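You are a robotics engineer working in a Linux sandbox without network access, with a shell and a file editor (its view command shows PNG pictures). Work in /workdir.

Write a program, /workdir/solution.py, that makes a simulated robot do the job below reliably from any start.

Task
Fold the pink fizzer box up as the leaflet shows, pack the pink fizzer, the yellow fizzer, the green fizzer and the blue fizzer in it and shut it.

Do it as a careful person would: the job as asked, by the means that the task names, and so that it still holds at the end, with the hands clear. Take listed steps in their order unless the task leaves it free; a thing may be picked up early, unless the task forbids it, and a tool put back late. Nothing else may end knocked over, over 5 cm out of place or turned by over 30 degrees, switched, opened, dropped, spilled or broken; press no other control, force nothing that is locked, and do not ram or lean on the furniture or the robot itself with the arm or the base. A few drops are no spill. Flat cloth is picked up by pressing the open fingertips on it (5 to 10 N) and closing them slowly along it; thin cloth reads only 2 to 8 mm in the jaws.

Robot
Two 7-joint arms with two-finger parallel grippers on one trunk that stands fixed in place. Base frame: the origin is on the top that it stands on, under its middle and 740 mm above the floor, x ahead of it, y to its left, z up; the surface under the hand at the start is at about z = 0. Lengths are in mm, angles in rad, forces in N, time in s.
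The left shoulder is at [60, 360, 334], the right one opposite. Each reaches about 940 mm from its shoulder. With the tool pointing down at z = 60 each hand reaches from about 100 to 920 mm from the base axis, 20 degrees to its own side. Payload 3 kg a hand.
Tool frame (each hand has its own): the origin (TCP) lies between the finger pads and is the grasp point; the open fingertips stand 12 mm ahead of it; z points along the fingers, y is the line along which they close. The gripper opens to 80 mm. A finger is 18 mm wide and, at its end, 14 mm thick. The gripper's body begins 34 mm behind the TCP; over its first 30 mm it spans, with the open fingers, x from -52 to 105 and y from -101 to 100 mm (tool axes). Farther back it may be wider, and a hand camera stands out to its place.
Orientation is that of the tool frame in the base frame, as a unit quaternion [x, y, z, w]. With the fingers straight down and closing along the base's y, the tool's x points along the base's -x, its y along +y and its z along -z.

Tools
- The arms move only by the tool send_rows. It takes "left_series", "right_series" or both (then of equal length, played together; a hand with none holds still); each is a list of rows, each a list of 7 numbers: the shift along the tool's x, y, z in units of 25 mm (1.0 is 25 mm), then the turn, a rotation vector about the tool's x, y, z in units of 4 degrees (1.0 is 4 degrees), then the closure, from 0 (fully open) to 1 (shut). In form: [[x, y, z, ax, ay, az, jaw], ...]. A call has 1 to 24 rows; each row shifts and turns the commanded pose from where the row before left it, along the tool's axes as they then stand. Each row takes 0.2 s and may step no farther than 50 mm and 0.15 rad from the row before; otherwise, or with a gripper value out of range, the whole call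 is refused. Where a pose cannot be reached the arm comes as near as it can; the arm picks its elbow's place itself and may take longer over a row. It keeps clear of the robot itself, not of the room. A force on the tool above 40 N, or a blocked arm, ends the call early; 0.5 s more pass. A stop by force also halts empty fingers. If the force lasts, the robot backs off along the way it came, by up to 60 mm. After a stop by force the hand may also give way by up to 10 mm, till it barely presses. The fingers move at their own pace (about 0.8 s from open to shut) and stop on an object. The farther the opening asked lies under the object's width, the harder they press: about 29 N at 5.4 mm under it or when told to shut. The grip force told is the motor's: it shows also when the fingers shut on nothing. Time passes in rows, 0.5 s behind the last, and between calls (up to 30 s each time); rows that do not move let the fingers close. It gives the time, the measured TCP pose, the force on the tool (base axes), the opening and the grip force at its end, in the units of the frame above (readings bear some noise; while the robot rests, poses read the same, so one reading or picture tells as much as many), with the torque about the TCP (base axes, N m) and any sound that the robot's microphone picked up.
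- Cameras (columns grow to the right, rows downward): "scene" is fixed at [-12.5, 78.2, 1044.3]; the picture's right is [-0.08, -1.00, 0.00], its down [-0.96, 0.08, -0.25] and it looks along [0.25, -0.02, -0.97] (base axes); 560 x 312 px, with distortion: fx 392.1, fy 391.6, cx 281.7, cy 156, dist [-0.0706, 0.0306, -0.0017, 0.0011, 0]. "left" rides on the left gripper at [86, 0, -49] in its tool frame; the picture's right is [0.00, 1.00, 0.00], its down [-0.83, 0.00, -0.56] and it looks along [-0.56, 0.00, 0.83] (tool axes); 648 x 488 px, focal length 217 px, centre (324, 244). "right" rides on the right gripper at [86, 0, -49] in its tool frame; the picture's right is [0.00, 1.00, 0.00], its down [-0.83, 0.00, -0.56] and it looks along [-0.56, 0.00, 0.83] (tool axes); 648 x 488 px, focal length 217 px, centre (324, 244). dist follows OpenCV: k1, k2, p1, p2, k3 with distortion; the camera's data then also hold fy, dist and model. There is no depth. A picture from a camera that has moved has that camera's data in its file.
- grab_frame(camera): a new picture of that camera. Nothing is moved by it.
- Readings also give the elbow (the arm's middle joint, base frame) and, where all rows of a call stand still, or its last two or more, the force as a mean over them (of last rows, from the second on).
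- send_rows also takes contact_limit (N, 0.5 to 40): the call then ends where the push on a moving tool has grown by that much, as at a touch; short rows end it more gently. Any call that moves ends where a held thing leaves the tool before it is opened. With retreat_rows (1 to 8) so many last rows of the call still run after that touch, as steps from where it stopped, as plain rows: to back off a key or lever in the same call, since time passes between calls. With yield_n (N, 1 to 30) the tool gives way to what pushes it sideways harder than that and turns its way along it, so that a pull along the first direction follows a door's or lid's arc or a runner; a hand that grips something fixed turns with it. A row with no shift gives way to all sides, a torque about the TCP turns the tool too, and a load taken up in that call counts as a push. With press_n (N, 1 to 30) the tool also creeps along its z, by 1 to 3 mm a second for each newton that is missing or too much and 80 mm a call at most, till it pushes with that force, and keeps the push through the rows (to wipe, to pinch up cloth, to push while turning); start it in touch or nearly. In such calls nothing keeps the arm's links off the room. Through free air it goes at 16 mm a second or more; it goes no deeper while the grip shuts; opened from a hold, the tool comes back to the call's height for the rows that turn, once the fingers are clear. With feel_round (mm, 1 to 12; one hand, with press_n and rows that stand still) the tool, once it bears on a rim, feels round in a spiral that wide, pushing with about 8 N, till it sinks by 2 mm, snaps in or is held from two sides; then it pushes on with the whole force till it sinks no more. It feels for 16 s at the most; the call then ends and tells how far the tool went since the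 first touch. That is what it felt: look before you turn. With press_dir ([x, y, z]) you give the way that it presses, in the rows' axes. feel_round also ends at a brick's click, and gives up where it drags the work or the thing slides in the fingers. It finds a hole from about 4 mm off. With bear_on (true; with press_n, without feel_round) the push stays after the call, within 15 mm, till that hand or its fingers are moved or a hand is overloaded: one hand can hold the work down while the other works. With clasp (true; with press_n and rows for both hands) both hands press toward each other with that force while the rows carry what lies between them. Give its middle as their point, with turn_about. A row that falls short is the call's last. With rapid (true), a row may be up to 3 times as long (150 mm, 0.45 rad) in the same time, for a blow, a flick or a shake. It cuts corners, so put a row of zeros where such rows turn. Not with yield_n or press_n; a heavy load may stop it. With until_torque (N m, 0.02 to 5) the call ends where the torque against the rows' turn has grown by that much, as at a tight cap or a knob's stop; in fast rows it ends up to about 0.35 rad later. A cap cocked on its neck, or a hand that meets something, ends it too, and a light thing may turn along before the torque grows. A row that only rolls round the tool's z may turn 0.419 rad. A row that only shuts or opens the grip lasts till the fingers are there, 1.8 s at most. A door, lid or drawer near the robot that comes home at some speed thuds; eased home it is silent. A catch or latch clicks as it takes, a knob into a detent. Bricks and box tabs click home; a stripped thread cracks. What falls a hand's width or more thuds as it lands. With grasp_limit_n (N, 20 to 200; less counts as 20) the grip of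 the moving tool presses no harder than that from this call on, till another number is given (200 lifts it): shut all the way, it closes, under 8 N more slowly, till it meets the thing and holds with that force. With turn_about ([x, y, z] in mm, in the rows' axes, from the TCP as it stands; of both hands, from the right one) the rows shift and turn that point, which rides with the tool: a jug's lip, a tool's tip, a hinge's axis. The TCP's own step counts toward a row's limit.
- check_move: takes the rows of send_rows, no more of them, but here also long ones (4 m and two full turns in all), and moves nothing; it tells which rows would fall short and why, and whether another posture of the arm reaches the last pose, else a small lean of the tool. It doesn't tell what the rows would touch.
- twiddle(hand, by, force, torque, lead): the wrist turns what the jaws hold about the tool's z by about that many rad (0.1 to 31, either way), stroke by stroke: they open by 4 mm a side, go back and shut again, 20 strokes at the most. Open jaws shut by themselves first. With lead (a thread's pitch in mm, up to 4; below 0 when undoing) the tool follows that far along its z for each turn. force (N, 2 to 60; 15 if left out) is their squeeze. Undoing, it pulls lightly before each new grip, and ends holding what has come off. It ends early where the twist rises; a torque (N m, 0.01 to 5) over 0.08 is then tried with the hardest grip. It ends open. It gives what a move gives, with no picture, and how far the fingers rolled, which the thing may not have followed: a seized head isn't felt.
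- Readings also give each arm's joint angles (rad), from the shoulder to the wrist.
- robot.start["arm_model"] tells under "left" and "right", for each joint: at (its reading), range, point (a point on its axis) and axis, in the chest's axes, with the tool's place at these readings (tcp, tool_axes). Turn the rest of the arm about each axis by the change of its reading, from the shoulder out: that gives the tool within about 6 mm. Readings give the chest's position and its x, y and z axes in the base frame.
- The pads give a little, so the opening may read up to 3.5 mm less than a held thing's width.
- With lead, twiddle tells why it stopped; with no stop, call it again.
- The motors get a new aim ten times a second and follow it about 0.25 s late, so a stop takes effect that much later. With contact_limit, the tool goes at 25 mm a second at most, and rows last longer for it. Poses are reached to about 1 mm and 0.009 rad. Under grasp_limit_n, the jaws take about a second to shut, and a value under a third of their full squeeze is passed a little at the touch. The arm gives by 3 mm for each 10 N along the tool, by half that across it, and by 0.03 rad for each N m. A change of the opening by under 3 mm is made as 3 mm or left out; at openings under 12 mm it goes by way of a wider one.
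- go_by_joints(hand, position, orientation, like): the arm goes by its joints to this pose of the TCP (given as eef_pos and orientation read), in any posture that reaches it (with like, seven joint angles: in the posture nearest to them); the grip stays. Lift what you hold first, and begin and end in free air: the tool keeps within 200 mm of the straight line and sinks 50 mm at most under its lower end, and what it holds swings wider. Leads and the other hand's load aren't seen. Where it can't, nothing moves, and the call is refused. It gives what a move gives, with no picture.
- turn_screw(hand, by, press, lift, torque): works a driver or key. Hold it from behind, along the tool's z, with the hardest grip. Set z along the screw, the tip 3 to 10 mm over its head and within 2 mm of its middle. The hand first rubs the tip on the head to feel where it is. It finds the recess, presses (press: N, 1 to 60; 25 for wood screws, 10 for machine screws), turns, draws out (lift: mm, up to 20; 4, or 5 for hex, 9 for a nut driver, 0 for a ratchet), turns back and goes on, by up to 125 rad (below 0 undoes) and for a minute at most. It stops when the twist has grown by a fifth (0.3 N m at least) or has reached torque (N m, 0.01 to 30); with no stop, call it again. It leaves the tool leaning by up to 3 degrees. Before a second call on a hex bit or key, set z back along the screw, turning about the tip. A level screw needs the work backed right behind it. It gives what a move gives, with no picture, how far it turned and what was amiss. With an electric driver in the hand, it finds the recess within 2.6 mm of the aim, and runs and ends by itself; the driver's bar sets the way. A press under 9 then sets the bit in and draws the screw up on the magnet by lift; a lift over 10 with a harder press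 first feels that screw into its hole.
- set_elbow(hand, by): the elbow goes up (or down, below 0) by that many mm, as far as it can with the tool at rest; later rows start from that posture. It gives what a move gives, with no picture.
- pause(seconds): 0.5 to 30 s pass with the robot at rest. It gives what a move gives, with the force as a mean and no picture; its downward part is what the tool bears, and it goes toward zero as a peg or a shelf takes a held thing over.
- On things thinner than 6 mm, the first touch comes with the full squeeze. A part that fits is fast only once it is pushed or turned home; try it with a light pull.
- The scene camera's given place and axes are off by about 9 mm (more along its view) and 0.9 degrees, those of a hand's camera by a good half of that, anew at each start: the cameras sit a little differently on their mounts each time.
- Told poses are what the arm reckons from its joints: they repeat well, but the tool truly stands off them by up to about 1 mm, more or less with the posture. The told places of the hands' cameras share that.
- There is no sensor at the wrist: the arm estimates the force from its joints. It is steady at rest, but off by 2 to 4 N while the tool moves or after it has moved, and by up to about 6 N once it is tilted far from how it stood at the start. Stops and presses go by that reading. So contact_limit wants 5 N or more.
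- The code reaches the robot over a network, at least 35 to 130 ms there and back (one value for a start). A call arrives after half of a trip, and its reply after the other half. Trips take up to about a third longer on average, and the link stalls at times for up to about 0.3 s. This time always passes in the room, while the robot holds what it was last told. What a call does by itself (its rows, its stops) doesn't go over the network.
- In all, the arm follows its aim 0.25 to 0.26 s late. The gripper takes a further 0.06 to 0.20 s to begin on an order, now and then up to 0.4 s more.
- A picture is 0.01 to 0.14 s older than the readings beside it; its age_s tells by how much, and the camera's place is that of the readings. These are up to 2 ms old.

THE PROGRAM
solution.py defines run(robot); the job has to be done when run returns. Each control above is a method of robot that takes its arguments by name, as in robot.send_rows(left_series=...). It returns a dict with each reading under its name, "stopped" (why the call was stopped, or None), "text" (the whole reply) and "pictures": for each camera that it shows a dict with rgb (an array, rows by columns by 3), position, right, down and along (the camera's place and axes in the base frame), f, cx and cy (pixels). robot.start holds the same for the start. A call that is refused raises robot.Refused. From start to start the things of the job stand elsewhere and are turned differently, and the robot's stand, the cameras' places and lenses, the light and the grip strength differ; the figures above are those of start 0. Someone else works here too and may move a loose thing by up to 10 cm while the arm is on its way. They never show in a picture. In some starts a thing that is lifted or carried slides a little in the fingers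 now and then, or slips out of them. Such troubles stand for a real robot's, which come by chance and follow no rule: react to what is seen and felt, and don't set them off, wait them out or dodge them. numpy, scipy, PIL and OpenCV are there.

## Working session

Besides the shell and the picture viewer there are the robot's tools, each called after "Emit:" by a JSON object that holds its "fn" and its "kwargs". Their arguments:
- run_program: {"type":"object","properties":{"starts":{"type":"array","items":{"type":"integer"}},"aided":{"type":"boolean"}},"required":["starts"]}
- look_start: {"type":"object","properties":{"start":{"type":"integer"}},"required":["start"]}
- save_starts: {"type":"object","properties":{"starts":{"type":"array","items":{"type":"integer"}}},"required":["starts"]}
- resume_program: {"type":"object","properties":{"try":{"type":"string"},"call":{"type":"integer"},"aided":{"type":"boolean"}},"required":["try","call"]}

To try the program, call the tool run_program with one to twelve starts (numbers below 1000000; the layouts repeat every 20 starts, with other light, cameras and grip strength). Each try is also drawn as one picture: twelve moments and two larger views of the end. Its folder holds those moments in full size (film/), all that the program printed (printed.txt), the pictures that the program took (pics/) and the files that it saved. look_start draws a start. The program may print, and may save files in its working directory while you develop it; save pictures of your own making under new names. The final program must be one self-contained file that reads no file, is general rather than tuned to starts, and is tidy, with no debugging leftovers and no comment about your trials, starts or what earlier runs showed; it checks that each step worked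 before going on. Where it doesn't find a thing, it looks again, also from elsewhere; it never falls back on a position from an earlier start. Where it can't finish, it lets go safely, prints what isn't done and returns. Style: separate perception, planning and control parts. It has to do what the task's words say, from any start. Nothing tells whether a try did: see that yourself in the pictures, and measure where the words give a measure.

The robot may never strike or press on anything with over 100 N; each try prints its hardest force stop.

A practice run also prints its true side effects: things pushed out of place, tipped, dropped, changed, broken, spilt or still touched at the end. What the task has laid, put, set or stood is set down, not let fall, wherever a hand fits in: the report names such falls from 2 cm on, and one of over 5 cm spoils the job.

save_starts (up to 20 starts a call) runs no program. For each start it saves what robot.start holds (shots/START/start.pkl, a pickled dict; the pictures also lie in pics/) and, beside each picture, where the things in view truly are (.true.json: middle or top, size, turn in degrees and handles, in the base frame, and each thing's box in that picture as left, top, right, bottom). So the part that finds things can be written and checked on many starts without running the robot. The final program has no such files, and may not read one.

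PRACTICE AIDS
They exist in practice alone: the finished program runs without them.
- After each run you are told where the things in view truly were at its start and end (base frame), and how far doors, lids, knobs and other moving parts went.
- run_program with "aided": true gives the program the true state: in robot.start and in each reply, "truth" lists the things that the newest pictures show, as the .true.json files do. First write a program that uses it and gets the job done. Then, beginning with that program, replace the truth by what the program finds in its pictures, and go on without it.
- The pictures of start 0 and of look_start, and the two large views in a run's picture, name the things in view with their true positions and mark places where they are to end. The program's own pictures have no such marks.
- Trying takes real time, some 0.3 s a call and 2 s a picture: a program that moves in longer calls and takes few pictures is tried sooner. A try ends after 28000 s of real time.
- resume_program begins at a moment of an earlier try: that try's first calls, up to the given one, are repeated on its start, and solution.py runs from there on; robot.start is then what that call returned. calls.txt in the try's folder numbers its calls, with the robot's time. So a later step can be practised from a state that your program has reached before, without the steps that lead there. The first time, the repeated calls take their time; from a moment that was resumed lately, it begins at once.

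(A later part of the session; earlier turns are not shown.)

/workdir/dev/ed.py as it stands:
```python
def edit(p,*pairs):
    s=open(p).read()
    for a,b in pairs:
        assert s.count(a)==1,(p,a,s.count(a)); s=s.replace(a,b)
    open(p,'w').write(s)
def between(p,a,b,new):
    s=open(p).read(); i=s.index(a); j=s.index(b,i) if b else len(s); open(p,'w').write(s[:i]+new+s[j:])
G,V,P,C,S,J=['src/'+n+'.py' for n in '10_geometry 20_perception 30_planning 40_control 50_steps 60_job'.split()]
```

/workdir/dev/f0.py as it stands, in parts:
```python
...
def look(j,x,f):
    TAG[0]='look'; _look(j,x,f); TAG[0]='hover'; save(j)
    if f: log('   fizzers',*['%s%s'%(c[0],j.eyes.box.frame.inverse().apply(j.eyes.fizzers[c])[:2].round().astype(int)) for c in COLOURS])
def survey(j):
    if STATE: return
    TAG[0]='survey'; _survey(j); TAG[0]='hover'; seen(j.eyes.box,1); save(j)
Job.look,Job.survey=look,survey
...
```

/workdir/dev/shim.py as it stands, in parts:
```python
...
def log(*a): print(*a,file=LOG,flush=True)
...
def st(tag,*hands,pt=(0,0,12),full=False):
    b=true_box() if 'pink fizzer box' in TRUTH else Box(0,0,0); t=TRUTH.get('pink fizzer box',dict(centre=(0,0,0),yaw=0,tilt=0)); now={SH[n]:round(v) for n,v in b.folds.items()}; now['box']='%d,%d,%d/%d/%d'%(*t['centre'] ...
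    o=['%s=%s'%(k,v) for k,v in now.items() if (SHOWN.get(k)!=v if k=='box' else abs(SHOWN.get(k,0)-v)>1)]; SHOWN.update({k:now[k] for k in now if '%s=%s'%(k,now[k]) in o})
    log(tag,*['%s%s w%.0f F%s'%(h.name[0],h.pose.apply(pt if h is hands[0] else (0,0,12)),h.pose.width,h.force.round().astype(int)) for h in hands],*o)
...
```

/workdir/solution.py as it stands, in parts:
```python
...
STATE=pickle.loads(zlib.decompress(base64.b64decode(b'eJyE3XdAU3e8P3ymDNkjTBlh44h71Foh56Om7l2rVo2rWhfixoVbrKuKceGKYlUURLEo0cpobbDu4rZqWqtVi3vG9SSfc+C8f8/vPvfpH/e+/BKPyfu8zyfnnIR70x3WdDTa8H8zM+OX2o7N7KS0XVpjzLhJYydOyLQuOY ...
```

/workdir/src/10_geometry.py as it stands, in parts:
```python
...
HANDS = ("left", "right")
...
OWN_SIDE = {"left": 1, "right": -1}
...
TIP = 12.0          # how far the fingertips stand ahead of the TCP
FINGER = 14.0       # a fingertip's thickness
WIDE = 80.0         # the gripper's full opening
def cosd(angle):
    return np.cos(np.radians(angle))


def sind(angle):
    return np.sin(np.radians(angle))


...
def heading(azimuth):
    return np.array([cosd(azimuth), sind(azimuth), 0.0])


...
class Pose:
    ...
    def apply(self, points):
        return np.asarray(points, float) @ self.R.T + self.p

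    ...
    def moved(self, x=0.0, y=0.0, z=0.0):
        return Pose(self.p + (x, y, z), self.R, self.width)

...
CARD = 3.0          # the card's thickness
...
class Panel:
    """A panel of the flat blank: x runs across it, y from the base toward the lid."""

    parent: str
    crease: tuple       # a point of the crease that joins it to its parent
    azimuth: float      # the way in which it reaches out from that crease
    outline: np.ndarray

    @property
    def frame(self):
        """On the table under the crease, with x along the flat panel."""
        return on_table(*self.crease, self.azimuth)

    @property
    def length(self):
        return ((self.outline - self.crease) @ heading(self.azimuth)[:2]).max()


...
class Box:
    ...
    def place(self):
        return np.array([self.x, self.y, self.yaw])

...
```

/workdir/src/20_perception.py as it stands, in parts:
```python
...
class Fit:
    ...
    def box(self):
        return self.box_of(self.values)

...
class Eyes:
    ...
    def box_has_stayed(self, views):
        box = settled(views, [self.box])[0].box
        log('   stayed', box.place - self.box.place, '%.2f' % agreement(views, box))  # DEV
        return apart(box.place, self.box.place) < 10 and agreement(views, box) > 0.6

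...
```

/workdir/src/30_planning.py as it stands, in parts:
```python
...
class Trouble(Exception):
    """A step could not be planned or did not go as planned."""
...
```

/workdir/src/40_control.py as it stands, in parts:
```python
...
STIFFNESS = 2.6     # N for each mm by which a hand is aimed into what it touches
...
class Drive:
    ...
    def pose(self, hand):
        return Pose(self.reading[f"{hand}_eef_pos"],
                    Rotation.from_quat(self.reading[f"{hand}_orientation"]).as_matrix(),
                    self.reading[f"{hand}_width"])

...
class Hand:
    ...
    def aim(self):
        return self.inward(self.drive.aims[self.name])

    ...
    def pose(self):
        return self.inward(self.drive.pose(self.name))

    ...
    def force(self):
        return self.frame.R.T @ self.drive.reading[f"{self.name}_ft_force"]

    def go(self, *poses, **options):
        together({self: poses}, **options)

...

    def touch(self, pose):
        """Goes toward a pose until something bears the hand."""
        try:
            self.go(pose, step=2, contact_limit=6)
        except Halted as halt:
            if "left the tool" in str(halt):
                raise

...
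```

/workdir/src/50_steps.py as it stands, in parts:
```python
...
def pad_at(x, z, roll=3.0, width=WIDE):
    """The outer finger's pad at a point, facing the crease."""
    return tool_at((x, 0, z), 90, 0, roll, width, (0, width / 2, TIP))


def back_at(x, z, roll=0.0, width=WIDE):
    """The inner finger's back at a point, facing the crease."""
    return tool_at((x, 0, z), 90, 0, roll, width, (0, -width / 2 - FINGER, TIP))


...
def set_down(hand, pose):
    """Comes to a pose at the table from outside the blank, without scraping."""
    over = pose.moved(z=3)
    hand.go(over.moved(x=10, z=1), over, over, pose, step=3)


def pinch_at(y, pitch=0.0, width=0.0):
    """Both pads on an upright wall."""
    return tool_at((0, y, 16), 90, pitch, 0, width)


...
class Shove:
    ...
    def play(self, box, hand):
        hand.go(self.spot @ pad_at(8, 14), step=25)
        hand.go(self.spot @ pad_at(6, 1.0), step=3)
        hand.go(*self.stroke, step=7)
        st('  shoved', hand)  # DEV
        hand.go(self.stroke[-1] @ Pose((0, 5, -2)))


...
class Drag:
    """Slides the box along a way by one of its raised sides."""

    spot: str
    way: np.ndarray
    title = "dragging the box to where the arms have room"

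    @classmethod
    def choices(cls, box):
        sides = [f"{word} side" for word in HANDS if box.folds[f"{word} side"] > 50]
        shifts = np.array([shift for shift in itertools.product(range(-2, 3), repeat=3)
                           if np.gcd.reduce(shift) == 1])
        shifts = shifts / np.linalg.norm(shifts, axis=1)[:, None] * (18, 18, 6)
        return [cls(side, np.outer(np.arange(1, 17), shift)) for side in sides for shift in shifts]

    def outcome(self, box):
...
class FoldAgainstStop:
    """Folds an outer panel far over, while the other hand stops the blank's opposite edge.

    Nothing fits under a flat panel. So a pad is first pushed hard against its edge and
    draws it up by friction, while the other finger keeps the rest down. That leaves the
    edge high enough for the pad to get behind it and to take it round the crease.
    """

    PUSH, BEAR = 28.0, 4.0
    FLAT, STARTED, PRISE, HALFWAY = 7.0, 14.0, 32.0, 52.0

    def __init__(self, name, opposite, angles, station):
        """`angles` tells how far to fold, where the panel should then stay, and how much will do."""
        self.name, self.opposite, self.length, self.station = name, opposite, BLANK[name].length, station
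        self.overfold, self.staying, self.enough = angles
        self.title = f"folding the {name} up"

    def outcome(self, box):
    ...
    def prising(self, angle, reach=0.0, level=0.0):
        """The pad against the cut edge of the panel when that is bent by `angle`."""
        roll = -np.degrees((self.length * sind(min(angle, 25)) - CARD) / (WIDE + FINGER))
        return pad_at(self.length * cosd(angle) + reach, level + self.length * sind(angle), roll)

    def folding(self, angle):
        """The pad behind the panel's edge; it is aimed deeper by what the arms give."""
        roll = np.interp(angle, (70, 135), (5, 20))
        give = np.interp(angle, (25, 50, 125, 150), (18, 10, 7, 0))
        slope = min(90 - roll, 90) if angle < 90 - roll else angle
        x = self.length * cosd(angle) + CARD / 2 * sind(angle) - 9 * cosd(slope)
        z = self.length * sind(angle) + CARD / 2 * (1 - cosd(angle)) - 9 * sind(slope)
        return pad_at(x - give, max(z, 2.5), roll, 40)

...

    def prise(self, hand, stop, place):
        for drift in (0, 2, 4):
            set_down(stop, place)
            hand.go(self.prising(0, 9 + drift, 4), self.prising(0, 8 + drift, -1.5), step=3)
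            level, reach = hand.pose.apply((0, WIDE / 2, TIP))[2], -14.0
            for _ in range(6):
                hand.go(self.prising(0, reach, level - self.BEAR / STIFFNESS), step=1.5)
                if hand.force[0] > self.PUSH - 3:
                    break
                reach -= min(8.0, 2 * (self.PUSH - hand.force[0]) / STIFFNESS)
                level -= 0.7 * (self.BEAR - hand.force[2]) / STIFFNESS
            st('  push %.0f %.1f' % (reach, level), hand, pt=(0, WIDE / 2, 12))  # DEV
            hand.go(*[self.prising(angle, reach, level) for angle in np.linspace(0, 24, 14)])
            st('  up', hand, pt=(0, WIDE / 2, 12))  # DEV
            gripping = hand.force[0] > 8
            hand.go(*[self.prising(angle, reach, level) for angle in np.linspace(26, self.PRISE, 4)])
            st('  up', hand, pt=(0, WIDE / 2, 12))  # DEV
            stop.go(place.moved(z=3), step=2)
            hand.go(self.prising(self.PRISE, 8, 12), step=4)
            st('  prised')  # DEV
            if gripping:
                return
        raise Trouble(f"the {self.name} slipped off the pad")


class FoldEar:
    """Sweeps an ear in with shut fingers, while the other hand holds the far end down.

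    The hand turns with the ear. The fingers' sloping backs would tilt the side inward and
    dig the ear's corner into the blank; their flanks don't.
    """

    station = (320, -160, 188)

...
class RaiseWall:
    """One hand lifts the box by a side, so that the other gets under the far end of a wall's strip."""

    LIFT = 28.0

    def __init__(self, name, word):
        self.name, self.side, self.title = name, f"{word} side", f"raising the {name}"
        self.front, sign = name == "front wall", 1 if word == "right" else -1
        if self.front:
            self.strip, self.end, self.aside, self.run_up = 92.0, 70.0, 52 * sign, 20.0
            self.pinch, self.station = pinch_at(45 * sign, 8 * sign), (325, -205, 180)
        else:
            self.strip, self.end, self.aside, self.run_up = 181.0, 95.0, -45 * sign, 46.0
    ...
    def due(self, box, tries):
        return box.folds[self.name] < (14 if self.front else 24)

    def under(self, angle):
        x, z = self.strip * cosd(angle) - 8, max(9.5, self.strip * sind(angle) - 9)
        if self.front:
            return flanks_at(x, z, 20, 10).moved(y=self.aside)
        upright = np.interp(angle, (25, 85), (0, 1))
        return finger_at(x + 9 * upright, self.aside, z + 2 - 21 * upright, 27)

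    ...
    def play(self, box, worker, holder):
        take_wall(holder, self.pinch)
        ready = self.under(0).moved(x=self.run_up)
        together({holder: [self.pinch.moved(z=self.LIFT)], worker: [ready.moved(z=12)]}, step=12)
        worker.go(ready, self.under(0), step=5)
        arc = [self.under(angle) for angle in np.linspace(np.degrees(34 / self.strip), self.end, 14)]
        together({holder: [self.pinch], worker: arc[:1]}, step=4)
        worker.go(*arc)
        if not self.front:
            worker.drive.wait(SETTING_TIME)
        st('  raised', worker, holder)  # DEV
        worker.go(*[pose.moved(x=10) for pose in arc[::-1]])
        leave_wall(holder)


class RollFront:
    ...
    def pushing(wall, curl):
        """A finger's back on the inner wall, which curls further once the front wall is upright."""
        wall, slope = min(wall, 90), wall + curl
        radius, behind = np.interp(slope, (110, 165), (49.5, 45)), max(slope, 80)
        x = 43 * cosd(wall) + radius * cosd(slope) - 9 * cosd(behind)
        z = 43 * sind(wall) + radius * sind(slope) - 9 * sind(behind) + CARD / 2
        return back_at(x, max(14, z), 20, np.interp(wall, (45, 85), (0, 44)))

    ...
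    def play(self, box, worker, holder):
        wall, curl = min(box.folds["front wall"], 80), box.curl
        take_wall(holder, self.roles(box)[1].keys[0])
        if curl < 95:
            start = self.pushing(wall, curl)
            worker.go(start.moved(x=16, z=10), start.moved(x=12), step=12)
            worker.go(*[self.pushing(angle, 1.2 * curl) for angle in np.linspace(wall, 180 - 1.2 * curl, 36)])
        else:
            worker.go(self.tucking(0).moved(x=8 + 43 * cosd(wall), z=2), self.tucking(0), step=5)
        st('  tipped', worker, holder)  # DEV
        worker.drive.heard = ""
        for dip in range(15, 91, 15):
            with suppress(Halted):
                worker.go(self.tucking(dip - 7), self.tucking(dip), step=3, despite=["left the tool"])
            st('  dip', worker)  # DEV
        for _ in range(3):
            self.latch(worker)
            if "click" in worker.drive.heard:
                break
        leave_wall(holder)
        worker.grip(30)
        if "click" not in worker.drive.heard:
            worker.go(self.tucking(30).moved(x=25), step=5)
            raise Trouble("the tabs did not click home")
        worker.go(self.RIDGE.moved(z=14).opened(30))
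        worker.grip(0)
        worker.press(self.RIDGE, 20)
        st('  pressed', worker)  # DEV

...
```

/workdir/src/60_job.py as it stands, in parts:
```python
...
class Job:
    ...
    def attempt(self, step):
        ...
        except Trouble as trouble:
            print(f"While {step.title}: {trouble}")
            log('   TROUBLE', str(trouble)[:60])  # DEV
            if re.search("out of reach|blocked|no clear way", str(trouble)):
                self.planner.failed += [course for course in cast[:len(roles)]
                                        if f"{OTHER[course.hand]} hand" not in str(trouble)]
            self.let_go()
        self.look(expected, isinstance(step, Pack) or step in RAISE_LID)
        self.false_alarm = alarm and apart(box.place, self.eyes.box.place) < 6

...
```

Emit:
{"fn": "resume_program", "kwargs": {"try": "104_start28", "call": 290, "aided": true}}

```text
start 28: the program ran to its end; ended at 651 s after 43 calls; force stops 1, the hardest at 40 N; side effects: none; picture: runs/105_start28/film.png
truly, at the start (base frame, mm): pink fizzer box middle [352.0, -74.0, 2.0], turned -167.0 degrees; pink fizzer middle [313.0, 299.0, 13.0], turned -116.0 degrees; pink fizzer box inside top [352.0, -75.0, 3.0], turned -167.0 degrees; yellow fizzer middle [280.0, 231.0, 13.0], turned -116.0 degrees; green fizzer middle [381.0, 266.0, 13.0], turned -116.0 degrees; blue fizzer middle [349.0, 198.0, 13.0], turned -116.0 degrees; pink fizzer box left side middle [453.0, -51.0, 2.0], turned to 0.0 degrees (shut 90.0, open 0.0); pink fizzer box left front ear middle [431.0, 44.0, 2.0], turned to -0.0 degrees (shut 90.0, open 0.0); fizzer box leaflet middle [579.0, 228.0, 133.0], turned -88.0 degrees; pink fizzer box left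 back ear middle [473.0, -144.0, 2.0], turned to 0.0 degrees (shut 90.0, open 0.0); pink fizzer box front wall middle [331.0, 20.0, 2.0], turned to -0.0 degrees (shut 90.0, open 0.0); pink fizzer box wall top middle [326.0, 44.0, 2.0], turned to -0.0 degrees (shut 90.0, open 0.0); pink fizzer box left lid wing middle [484.0, -238.0, 2.0], turned to 0.0 degrees (shut 90.0, open 0.0); pink fizzer box back wall middle [373.0, -167.0, 2.0], turned to -0.0 degrees (shut 90.0, open 0.0); pink fizzer box inner wall middle [320.0, 68.0, 2.0], turned to 0.0 degrees (shut 90.0, open 0.0); pink fizzer box lid middle [392.0, -256.0, 2.0], turned to 0.0 degrees (shut 90.0, open 0.0)
truly, at the end (base frame, mm): pink fizzer box middle [345.0, -192.0, 2.0], turned 170.0 degrees; pink fizzer middle [313.0, 299.0, 13.0], turned -116.0 degrees; pink fizzer box inside top [344.0, -193.0, 3.0], turned 170.0 degrees; yellow fizzer middle [280.0, 231.0, 13.0], turned -116.0 degrees; green fizzer middle [381.0, 266.0, 13.0], turned -116.0 degrees; blue fizzer middle [349.0, 198.0, 13.0], turned -116.0 degrees; pink fizzer box left side middle [428.0, -206.0, 23.0], turned to 83.1 degrees (shut 90.0, open 0.0); pink fizzer box left back ear middle [391.0, -272.0, 26.0], turned to 89.3 degrees (shut 90.0, open 0.0); pink fizzer box left front ear middle [414.0, -130.0, 26.0], turned to 85.3 degrees (shut 90.0, open 0.0); pink fizzer box right back ear middle [271.0, -251.0, 28.0], turned to 88.6 degrees (shut 90.0, open 0.0); pink fizzer box right front ear middle [299.0, -108.0, 28.0], turned to 81.3 degrees (shut 90.0, open 0.0); pink fizzer box back wall middle [328.0, -286.0, 2.0], turned to 0.0 degrees (shut 90.0, open 0.0); pink fizzer box right side middle [260.0, -177.0, 23.0], turned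 to 77.7 degrees (shut 90.0, open 0.0); pink fizzer box front wall middle [361.0, -98.0, 6.0], turned to 11.2 degrees (shut 90.0, open 0.0); fizzer tray middle [331.0, 249.0, 6.0], turned -116.0 degrees; pink fizzer box wall top middle [366.0, -74.0, 11.0], turned to 1.2 degrees (shut 90.0, open 0.0)
truly, parts that move: pink fizzer box left side turns from 90 (shut) to 0 (open) degrees: 0 at the start, 0 to 139.7 on the way, 83.1 at the end; pink fizzer box left front ear turns from 90 (shut) to 0 (open) degrees: -0 at the start, -7.2 to 144.7 on the way, 85.3 at the end; pink fizzer box left back ear turns from 90 (shut) to 0 (open) degrees: 0 at the start, -7.5 to 151 on the way, 89.3 at the end; pink fizzer box front wall turns from 90 (shut) to 0 (open) degrees: -0 at the start, -0.1 to 60.9 on the way, 11.2 at the end; pink fizzer box wall top turns from 90 (shut) to 0 (open) degrees: -0 at the start, -0.1 to 8.1 on the way, 1.2 at the end; pink fizzer box left lid wing turns from 90 (shut) to 0 (open) degrees: 0 at the start, -0.1 to 0.6 on the way, 0.3 at the end; pink fizzer box back wall turns from 90 (shut) to 0 (open) degrees: -0 at the start, -0.9 to 1.4 on the way, 0 at the end; pink fizzer box inner wall turns from 90 (shut) to 0 (open) degrees: 0 at the start, 0 to 6.9 on the way, 1.3 at the end
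While rolling the front wall over: stopped in row 2 (left hand): the held thing left the tool; the commanded pose is now the measured one
```

```bash
cd /workdir && sh dev/lg
```

```text
== rolling the front wall over  la rc
   gap 142 l m0.38 room inf r m0.35 room 104
   stayed [-2.9 -7.4  0.4] 0.96
  tipped l[-2.4 -0.5 32.4] w44 F[ 0  0 -1] r[ -0.3 -45.5  15.9] w3 F[ 1 -1  0] fw=21 Rs=74 RFe=82 RBe=89 Ls=90 LFe=85 LBe=89 box=344,-195,2/171/0
  dip l[-19.1   0.1  31.9] w41 F[ 1  0 -1]
  dip l[-18.9  -0.7  24.1] w41 F[0 0 0]
  dip l[-16.6  -0.4  18.4] w38 F[ 0 -1  0]
  dip l[-12.9  -0.4  15.6] w29 F[ 0 -1  0]
  dip l[-8.4 -0.7 15.5] w20 F[-1  0  0]
  dip l[-3.6 -0.6 15.9] w10 F[-1 -1  0] RFe=76
  tucked l[-5.4 -1.7 17. ] w3 F[-3 -3  0] Rs=71 RFe=88 box=344,-191,2/169/0
  rubbed l[-3.8 -1.2  3.3] w7 F[ 3 -2  7] fw=0 Rs=85 RFe=76 box=344,-194,2/171/0
  tucked l[-3.8 -0.5 15.3] w7 F[-1 -1 -2] fw=10 Rs=76 Ls=92 box=344,-194,5/170/2
  rubbed l[-4.1 -1.2  3.4] w7 F[ 1 -1  7] fw=0 Rs=88 Ls=90 box=344,-194,2/171/0
  tucked l[-4.2 -0.  15.3] w7 F[ 0 -2 -1] fw=10 Rs=79 RFe=78 Ls=92 box=344,-194,5/171/2
   HALT n=326 stopped in row 2 (left hand): the held thing left the tool; the commanded pose is now the 
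   TROUBLE stopped in row 2 (left hand): the held thing left the tool; 
seen n=333 0.99 (345,-190,169) fw=13 Rs=79 RFe=82 RBe=90 Ls=83 LFe=85 LBe=90 | err [ 0.   1.4 -0.1]
    ~~~~~~~~~~~~^^^^^^
  File "solution.py", line 2160, in att
    if isinstance(s,RollFront): raise KeyError
                                ^^^^^^^^^^^^^^
KeyError
```

```bash
cd /workdir && python3 - <<'E'
exec(open('dev/ed.py').read())
edit(S,('''        radius, behind = np.interp(slope, (110, 165), (49.5, 45)), max(slope, 80)
        x = 43 * cosd(wall) + radius * cosd(slope) - 9 * cosd(behind)
        z = 43 * sind(wall) + radius * sind(slope) - 9 * sind(behind) + CARD / 2
''','''        x, z, _ = 43 * heading(wall) + 49.5 * heading(slope) - 13 * heading(max(slope, 75))
'''),("back_at(x, max(14, z), 20, np.interp(wall","back_at(x, max(14, z + CARD / 2), 20, np.interp(wall"))
edit(V,("self.box.place) < 10 and","self.box.place) < 7 and"))
edit(J,("self.eyes.box.place) < 6","self.eyes.box.place) < 4"))
edit('dev/f0.py',("    if STATE: return\n","    if STATE: return j.look(j.eyes.box,False)\n"))
E
sh dev/rs e1 104_start28 290
```

```text
(no output)
```

Emit:
{"fn": "resume_program", "kwargs": {"try": "104_start28", "call": 290, "aided": true}}

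```text
start 28: the program ran to its end; ended at 653 s after 40 calls; force stops 0; side effects: none; picture: runs/106_start28/film.png
truly, at the start (base frame, mm): pink fizzer box middle [352.0, -74.0, 2.0], turned -167.0 degrees; pink fizzer middle [313.0, 299.0, 13.0], turned -116.0 degrees; pink fizzer box inside top [352.0, -75.0, 3.0], turned -167.0 degrees; yellow fizzer middle [280.0, 231.0, 13.0], turned -116.0 degrees; green fizzer middle [381.0, 266.0, 13.0], turned -116.0 degrees; blue fizzer middle [349.0, 198.0, 13.0], turned -116.0 degrees; pink fizzer box left side middle [453.0, -51.0, 2.0], turned to 0.0 degrees (shut 90.0, open 0.0); pink fizzer box left front ear middle [431.0, 44.0, 2.0], turned to -0.0 degrees (shut 90.0, open 0.0); fizzer box leaflet middle [579.0, 228.0, 133.0], turned -88.0 degrees; pink fizzer box left back ear middle [473.0, -144.0, 2.0], turned to 0.0 degrees (shut 90.0, open 0.0); pink fizzer box front wall middle [331.0, 20.0, 2.0], turned to -0.0 degrees (shut 90.0, open 0.0); pink fizzer box wall top middle [326.0, 44.0, 2.0], turned to -0.0 degrees (shut 90.0, open 0.0); pink fizzer box left lid wing middle [484.0, -238.0, 2.0], turned to 0.0 degrees (shut 90.0, open 0.0); pink fizzer box back wall middle [373.0, -167.0, 2.0], turned to -0.0 degrees (shut 90.0, open 0.0); pink fizzer box inner wall middle [320.0, 68.0, 2.0], turned to 0.0 degrees (shut 90.0, open 0.0); pink fizzer box lid middle [392.0, -256.0, 2.0], turned to 0.0 degrees (shut 90.0, open 0.0)
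truly, at the end (base frame, mm): pink fizzer box middle [345.0, -194.0, 2.0], turned 171.0 degrees; pink fizzer middle [313.0, 299.0, 13.0], turned -116.0 degrees; pink fizzer box inside top [345.0, -196.0, 3.0], turned 171.0 degrees; yellow fizzer middle [280.0, 231.0, 13.0], turned -116.0 degrees; green fizzer middle [381.0, 266.0, 13.0], turned -116.0 degrees; blue fizzer middle [349.0, 198.0, 13.0], turned -116.0 degrees; pink fizzer box left side middle [426.0, -207.0, 23.0], turned to 89.5 degrees (shut 90.0, open 0.0); pink fizzer box wall top middle [356.0, -124.0, 45.0], turned to 87.8 degrees (shut 90.0, open 0.0); pink fizzer box left back ear middle [391.0, -273.0, 23.0], turned to 89.3 degrees (shut 90.0, open 0.0); pink fizzer box inner wall middle [356.0, -128.0, 24.0], turned to 91.2 degrees (shut 90.0, open 0.0); pink fizzer box front wall middle [357.0, -121.0, 23.0], turned to 89.3 degrees (shut 90.0, open 0.0); pink fizzer box right back ear middle [277.0, -256.0, 23.0], turned to 88.6 degrees (shut 90.0, open 0.0); pink fizzer box right side middle [264.0, -182.0, 23.0], turned to 89.0 degrees (shut 90.0, open 0.0); pink fizzer box back wall middle [330.0, -289.0, 2.0], turned to -0.0 degrees (shut 90.0, open 0.0); fizzer tray middle [331.0, 249.0, 6.0], turned -116.0 degrees; fizzer box leaflet middle [579.0, 228.0, 133.0], turned -88.0 degrees
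truly, parts that move: pink fizzer box left side turns from 90 (shut) to 0 (open) degrees: 0 at the start, 0 to 90 on the way, 89.5 at the end; pink fizzer box left front ear turns from 90 (shut) to 0 (open) degrees: -0 at the start, -0 to 93.5 on the way, 89.5 at the end; pink fizzer box left back ear turns from 90 (shut) to 0 (open) degrees: 0 at the start, 0 to 89.4 on the way, 89.3 at the end; pink fizzer box front wall turns from 90 (shut) to 0 (open) degrees: -0 at the start, -0 to 90.8 on the way, 89.3 at the end; pink fizzer box wall top turns from 90 (shut) to 0 (open) degrees: -0 at the start, -0 to 98.1 on the way, 87.8 at the end; pink fizzer box left lid wing turns from 90 (shut) to 0 (open) degrees: 0 at the start, 0 to 0.1 on the way, 0.1 at the end; pink fizzer box back wall turns from 90 (shut) to 0 (open) degrees: -0 at the start, -0.6 to 0.4 on the way, -0 at the end; pink fizzer box inner wall turns from 90 (shut) to 0 (open) degrees: 0 at the start, 0 to 108.8 on the way, 91.2 at the end
```

```bash
cd /workdir && sh dev/lg
```

```text
seen n=293 0.98 (344,-194,171) fw=29 Rs=75 RFe=85 RBe=90 Ls=83 LFe=85 LBe=90 | err [0.1 0.9 0.2]
== rolling the front wall over  lc rc
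   gap 142 l m0.40 room inf r m0.34 room 101
   stayed [-0.6 -0.4 -0.1] 0.96
  tipped l[-4.4 -0.2 35.8] w44 F[2 1 7] r[  0.5 -45.5  15.9] w3 F[1 0 0] fw=91 wt=89 iw=10 Rs=91 RFe=102 RBe=89 Ls=90 LFe=90 LBe=89 box=344,-197,2/172/0
  dip l[-19.2  -0.1  33.5] w41 F[ 1 -1  3] wt=95 RFe=94 box=344,-196,2/172/0
  dip l[-20.3  -0.5  26.3] w41 F[ 0 -1  3] wt=98 iw=21 RFe=92
  dip l[-17.6   0.1  20.1] w37 F[-1 -1  2] iw=34 RFe=90 box=345,-195,2/171/0
   HALT n=308 stopped in row 2 (left hand): the held thing left the tool; the commanded pose is now the 
  dip l[-13.1  -0.4  17.3] w27 F[-1  0  3] iw=49
  dip l[-8.8 -0.7 16.3] w21 F[-2 -1  2] iw=60 box=345,-194,1/171/0
  dip l[-5.2 -0.4 17.3] w16 F[-3 -3  2] fw=89 wt=81 iw=85 Rs=88 box=345,-193,2/170/0
  tucked l[-5.2 -0.3 17.3] w16 F[-3 -3  2] iw=87
  rocked l[-1.3 -0.3 18.1] w12 F[-8 -4 -4] wt=71 iw=109 box=344,-192,3/170/1
   ! heard: click, click
  tucked l[-3.5 -0.4 16.2] w9 F[-1 -2  3] wt=80 iw=100 box=345,-195,2/171/0
  rubbed l[-3.7 -0.3 16.2] w9 F[ 0 -1  3]
  pressed l[-7.4 -0.3 46.3] w0 F[ 4  3 17] fw=91 wt=87 iw=92 box=345,-194,2/171/0
seen n=330 0.98 (345,-192,171) fw=90 wt=86 iw=94 Rs=90 RFe=90 Ls=90 LFe=90 | err [0.3 1.3 0.1]
    ~~~~~~~~~~~~^^^^^^
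  File "solution.py", line 2158, in att
    if isinstance(s,RollFront): raise KeyError
                                ^^^^^^^^^^^^^^
KeyError
```

```bash
cd /workdir && cat runs/09*/log.txt runs/10*/log.txt | grep -E "shoved" | cut -c1-60 | awk '{printf "%s | ", $0} NR%2==0 {print ""}'; cat runs/09*/log.txt runs/10*/log.txt | grep -A4 "shoving" | grep HALT | cut -c1-100
```

```text
  shoved r[73.8 -6.1  3.7] w80 F[ 2 -2  0] box=318,-169,2/-1 |   shoved l[113.  -51.8   3.6] w80 F[-2 -1  1] box=328,-189,2 | 
  shoved r[-47.9 183.3   3.6] w80 F[-1 -1 -1] box=312,-71,2/ |   shoved l[-75.1   6.9   3.1] w80 F[1 0 0] box=322,-187,2/17 | 
  shoved l[ 23.  186.4   3.4] w80 F[-1 -1  1] box=353,-121,2 |   shoved r[49.2 91.7  3.7] w80 F[1 0 0] box=211,-175,2/-130/ | 
  shoved l[-109.1  -63.5    3.4] w80 F[0 1 2] box=224,-184,2 |   shoved l[-50.6  90.8   3.2] w80 F[1 0 1] box=341,-103,2/17 | 
  shoved l[-74.9   6.2   3.1] w80 F[1 1 1] Ls=19 box=343,-18 |   shoved l[ 23.3 185.3   3.6] w80 F[-1  0  0] Rs=21 box=351, | 
  shoved l[-50.2  90.8   3.2] w80 F[ 1  0 -2] box=339,-101,2 |   shoved l[ 70.4 -31.3   3.4] w80 F[ 0 -1 -2] box=330,-186,2 | 
  shoved r[  1.4 187.5   3.4] w80 F[-1  1 -1] Ls=24 box=324, |   shoved l[ 0.3 -6.5  3.4] w80 F[ 0 -1  0] box=317,-195,2/17 | 
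   HALT n=49 out of reach
   HALT n=59 out of reach
   HALT n=69 out of reach
   HALT n=79 out of reach
   HALT n=89 out of reach
   HALT n=99 out of reach
   HALT n=109 out of reach
   HALT n=119 out of reach
   HALT n=129 out of reach
   HALT n=139 out of reach
   HALT n=149 out of reach
   HALT n=159 out of reach
   HALT n=169 out of reach
   HALT n=179 out of reach
```

```bash
cd /workdir && python3 - <<'E'
exec(open('dev/ed.py').read())
edit(S,('''    PUSH, BEAR = 28.0, 4.0
''','''    PUSH, BEAR, SPREAD = 28.0, 4.0, 56.0
'''),
('''- CARD) / (WIDE + FINGER))
        return pad_at(self.length * cosd(angle) + reach, level + self.length * sind(angle), roll)''',
'''- CARD) / (self.SPREAD + FINGER))
        return pad_at(self.length * cosd(angle) + reach, level + self.length * sind(angle), roll, self.SPREAD)'''),
("max(z, 2.5), roll, 40)","max(z, 4), roll, 40)"),
('''        hand.go(self.spot @ pad_at(6, 1.0), step=3)
        hand.go(*self.stroke, step=7)
''','''        hand.go(self.spot @ pad_at(6, 1.0), step=3)
        hand.skim(self.stroke, step=7)
'''),
("    LIFT = 28.0\n","    LIFT = 31.0\n"),
("max(9.5, self.strip * sind(angle) - 9)","max(12, self.strip * sind(angle) - 9)"),
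('''    spot: str
    way: np.ndarray
''','''    spot: str
    pinch: Pose
    way: np.ndarray
'''),
('''        sides = [f"{word} side" for word in HANDS if box.folds[f"{word} side"] > 50]
''','''        """Once the lid is raised, the hand keeps clear of it and above the fizzers."""
        y, z = (-20, 9) if box.folds["back wall"] > 20 else (25, 0)
        pinches = {f"{word} side": pinch_at(-y * side).moved(z=z) for word, side in OWN_SIDE.items()}
'''),
('''        return [cls(side, np.outer(np.arange(1, 17), shift)) for side in sides for shift in shifts]
''','''        return [cls(side, pinch, np.outer(np.arange(1, 17), shift))
                for side, pinch in pinches.items() if box.folds[side] > 50 for shift in shifts]
'''),
('''    @property
    def pinch(self):
        return pinch_at(25 if self.spot == "right side" else -25)

''',''),
('''        return box.folds[self.name] < (14 if self.front else 24)''','''        return box.folds[self.name] + box.curl / 2 < 14 if self.front else box.folds[self.name] < 24'''),
('''        worker.go(ready, self.under(0), step=5)
''','''        log('  lifted', *[TRUTH.get('pink fizzer box ' + n, {}).get('centre') for n in ('inner wall', 'lid flap')])  # DEV
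        worker.go(ready, self.under(0), step=5)
'''),
('''            st('  dip', worker)  # DEV
''',''))
between(S,"    def prise(self, hand, stop, place):","class FoldEar:",'''    def prise(self, hand, stop, place):
        pad, risen = (0, self.SPREAD / 2, TIP), 0.0
        for drift in (0, 2, 4):
            set_down(stop, place)
            hand.go(self.prising(0, 9 + drift, 4), self.prising(0, 8 + drift, -1.5), step=3)
            table = level = top = hand.pose.apply(pad)[2]
            reach = -14.0
            for _ in range(6):
                hand.go(self.prising(0, reach, level - self.BEAR / STIFFNESS), step=1.5)
                if hand.force[0] > self.PUSH - 3:
                    break
                reach -= min(8.0, 2 * (self.PUSH - hand.force[0]) / STIFFNESS)
                level -= 0.7 * (self.BEAR - hand.force[2]) / STIFFNESS
            st('  push %.0f %.1f' % (reach, level), hand, pt=pad)  # DEV
            for angles in (np.linspace(0, 24, 14), np.linspace(26, self.PRISE, 4)):
                hand.go(*[self.prising(angle, reach, level) for angle in angles])
                st('  up', hand, pt=pad)  # DEV
                top = hand.pose.apply(pad)[2] if hand.force[0] > 8 else top
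            stop.go(place.moved(z=3), step=2)
            hand.go(self.prising(self.PRISE, 8, 12), step=4)
            st('  prised')  # DEV
            risen += top - table
            if risen > 0.42 * self.length:
                return
        raise Trouble(f"the {self.name} slipped off the pad")


''')
edit(C,('''    def touch(self, pose):''','''    def skim(self, poses, **options):
        """Goes through poses just above the table, and a little higher if a finger catches on it."""
        try:
            self.go(*poses, **options)
        except Halted as halt:
            if "force" not in str(halt):
                raise
            reached = np.argmin([np.linalg.norm(pose.p - self.pose.p) for pose in poses])
            self.go(self.aim.moved(z=2), *[pose.moved(z=1) for pose in poses[reached:]], **options)

    def touch(self, pose):'''))
E
cat dev/dry.py; cd dev; time python3 dry.py "range(20)" 5 2>&1 | tail -22 | cut -c1-200
```

```text
from env import *
import io,env
from multiprocessing import Pool
INFL=float(sys.argv[2]) if len(sys.argv)>2 else 0
def one(s):
    env.LOG=open("w/dry%d.log"%s,"w"); P,b=world(s); te=eyes_of(s); rng=np.random.default_rng(s+int(os.environ.get('SEED',0)))
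    e=Eyes(); e.box,e.fizzers,e.tray_rim=b,te.fizzers,te.tray_rim; O=true_obstacles({k:v for k,v in layout(s).items() if 'leaflet' in k}|{'fizzer tray':{'centre':layout(s)['fizzer tray']['centre']}})
    e.fixed=np.vstack([O+INFL*np.array(d) for d in[(-1,0,0),(0,1,0),(0,-1,0),(0,0,.5)]]); P.set_obstacles(e.obstacles)
    job=Job.__new__(Job); job.planner,job.eyes,job.tries,job.set_down=P,e,Counter(),set(); out=[]; T=time.time()
    def attempt(step):
        b=e.box; n=8 if isinstance(step,FoldAgainstStop) else 1
        if hasattr(step,'way'): out.append('s' if isinstance(step,Shove) else 'd'); n=.08*apart(step.way[-1],(0,0,0)) if isinstance(step,Shove) else 1
        else:
            at='(%d,%d,%d)'%(b.x,b.y,b.yaw%360) if not out or len(out[-1])==1 else ''
            out.append(at*VERB+SH.get(getattr(step,'name',''),type(step).__name__[:2])+'!'*(not P.suits(b,step,.8))+' ')
        b=step.outcome(b); e.move_box(b.placed(b.place+rng.normal(0,n,3)/(1,1,3)))
        if isinstance(step,Pack): e.fizzers[step.colour]=e.box.frame.apply(step.slot.p-8*UP); job.set_down.add(step.colour); P.set_obstacles(e.obstacles)
    job.attempt=attempt
    try:
        for g in FOLDING.values(): job.work_off(partial(job.first_due,g))
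        job.work_off(lambda:job.first_due([RAISE_LID]) or job.due_packing()); job.work_off(partial(job.first_due,[SHUT]))
    except Trouble as t: out.append('FAIL at %s: %s'%(e.box.place,str(t)[:20]))
    return '%2d %3.0fs n%d '%(s,time.time()-T,sum(len(o)==1 for o in out))+''.join(out)
VERB=int(os.environ.get('V',0))
with Pool(2) as p:
    for r in p.imap_unordered(one,eval(sys.argv[1])): print(r,flush=True)
 0  19s n11 sssLs Rs dLs RFe LBe dRBe LFe fw dRo dRw Lw Rw dfl dbw dPa Pa Pa Pa dSh 
 1  36s n15 ssLs! sRs Ls dRBe LFe dLBe dRFe fw dRo dddLw Rw dLw dfl dbw dPa Pa Pa Pa dSh 
 2  21s n10 sssLs Rs dLs RFe RBe LFe LBe fw Ro dRw dLw Rw dddfl bw dPa Pa Pa Pa Sh 
 3  17s n9 sLs sRs dLs RFe LBe dRBe LFe dfw Ro dLw Rw Lw dfl bw dPa Pa Pa Pa dSh 
 4  13s n8 Rs sLs Rs RFe LBe dRBe LFe fw dRo dLw Rw Lw dfl dbw dPa Pa Pa Pa dSh 
 6  16s n11 ssLs Rs dLs RFe RBe LBe LFe fw ddRo dRw dLw Rw dfl dbw dPa Pa Pa Pa dSh 
 7  14s n10 sLs Rs dLs RFe LBe dRBe dLFe fw dRo dLw Rw Lw dfl dbw dPa Pa Pa Pa dSh 
 5  31s n17 sssssssLs Rs dLs RFe dRBe LBe dLFe fw dRo dRw dLw Rw dfl dbw dPa Pa Pa Pa dSh 
 8  14s n11 Ls sRs dLs RFe LBe dRBe LFe fw dRo dRw dLw Rw ddfl dbw dPa Pa Pa Pa dSh 
 9  15s n12 ssRs Ls Rs RFe LBe dRBe LFe fw dRo dRw dLw Rw dfl dddbw dPa Pa Pa Pa dSh 
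11   8s n6 sLs Rs Ls RFe RBe LFe LBe fw dRo dLw Rw Lw dfl dbw dPa Pa Pa Pa Sh 
10  13s n10 ssLs sRs Ls dRFe LBe dRBe LFe fw dRo dLw Rw Lw dfl dbw dPa Pa Pa Pa Sh 
13   9s n9 Rs sLs Rs RFe LBe dRBe LFe fw ddRo dLw Rw Lw ddfl dbw Pa Pa Pa Pa dSh 
12  13s n12 ssLs Rs Ls RFe LBe dRBe LFe dfw ddRo dRw dLw Rw dfl dbw dPa Pa Pa Pa dSh 
14  13s n12 ssLs Rs dLs RFe LBe dRBe dLFe fw dRo dRw dLw Rw dfl dbw dPa Pa Pa Pa dSh 
15  22s n15 sssssLs ssRs dLs RFe LBe dRBe LFe fw dRo dRw dLw dRw dfl dbw Pa Pa! Pa Pa Sh 
16  15s n10 Ls ssRs dLs RFe LBe dLFe dRBe dfw Ro dLw Rw Lw dfl dbw dPa Pa Pa Pa Sh 
18  17s n10 ssLs Rs Ls dRFe RBe LFe LBe fw dRo dLw Rw dLw dfl dbw dPa Pa Pa Pa dSh 
17  34s n16 sssssssLs Rs Ls RFe LBe ddRBe LFe fw dRo dRw dLw Rw dfl dbw dPa Pa Pa Pa dSh 
19  15s n8 ssLs Rs Ls RFe dRBe LFe LBe fw dRo dLw Rw Lw dfl dbw Pa Pa Pa Pa dSh 
real	3m0.759s
user	5m54.420s
sys	0m0.643s
```

```bash
cd /workdir && sh dev/mk f1 && cat > dev/tr <<'E'
# troubles of the last batch (or of batch $1)
n=${1:-$(ls -d runs/* | tail -1 | cut -c6-8)}; for d in runs/${n}_*; do echo "#### $d"; grep -v -E "^   (gap|slide|stayed)|as much as was asked|heard: click|left the tool; the" $d/log.txt | grep -E "HALT|TROUBLE|!|GIVE|Error|sight|rocked" | cut -c1-130; done
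E
```

```text
(no output)
```

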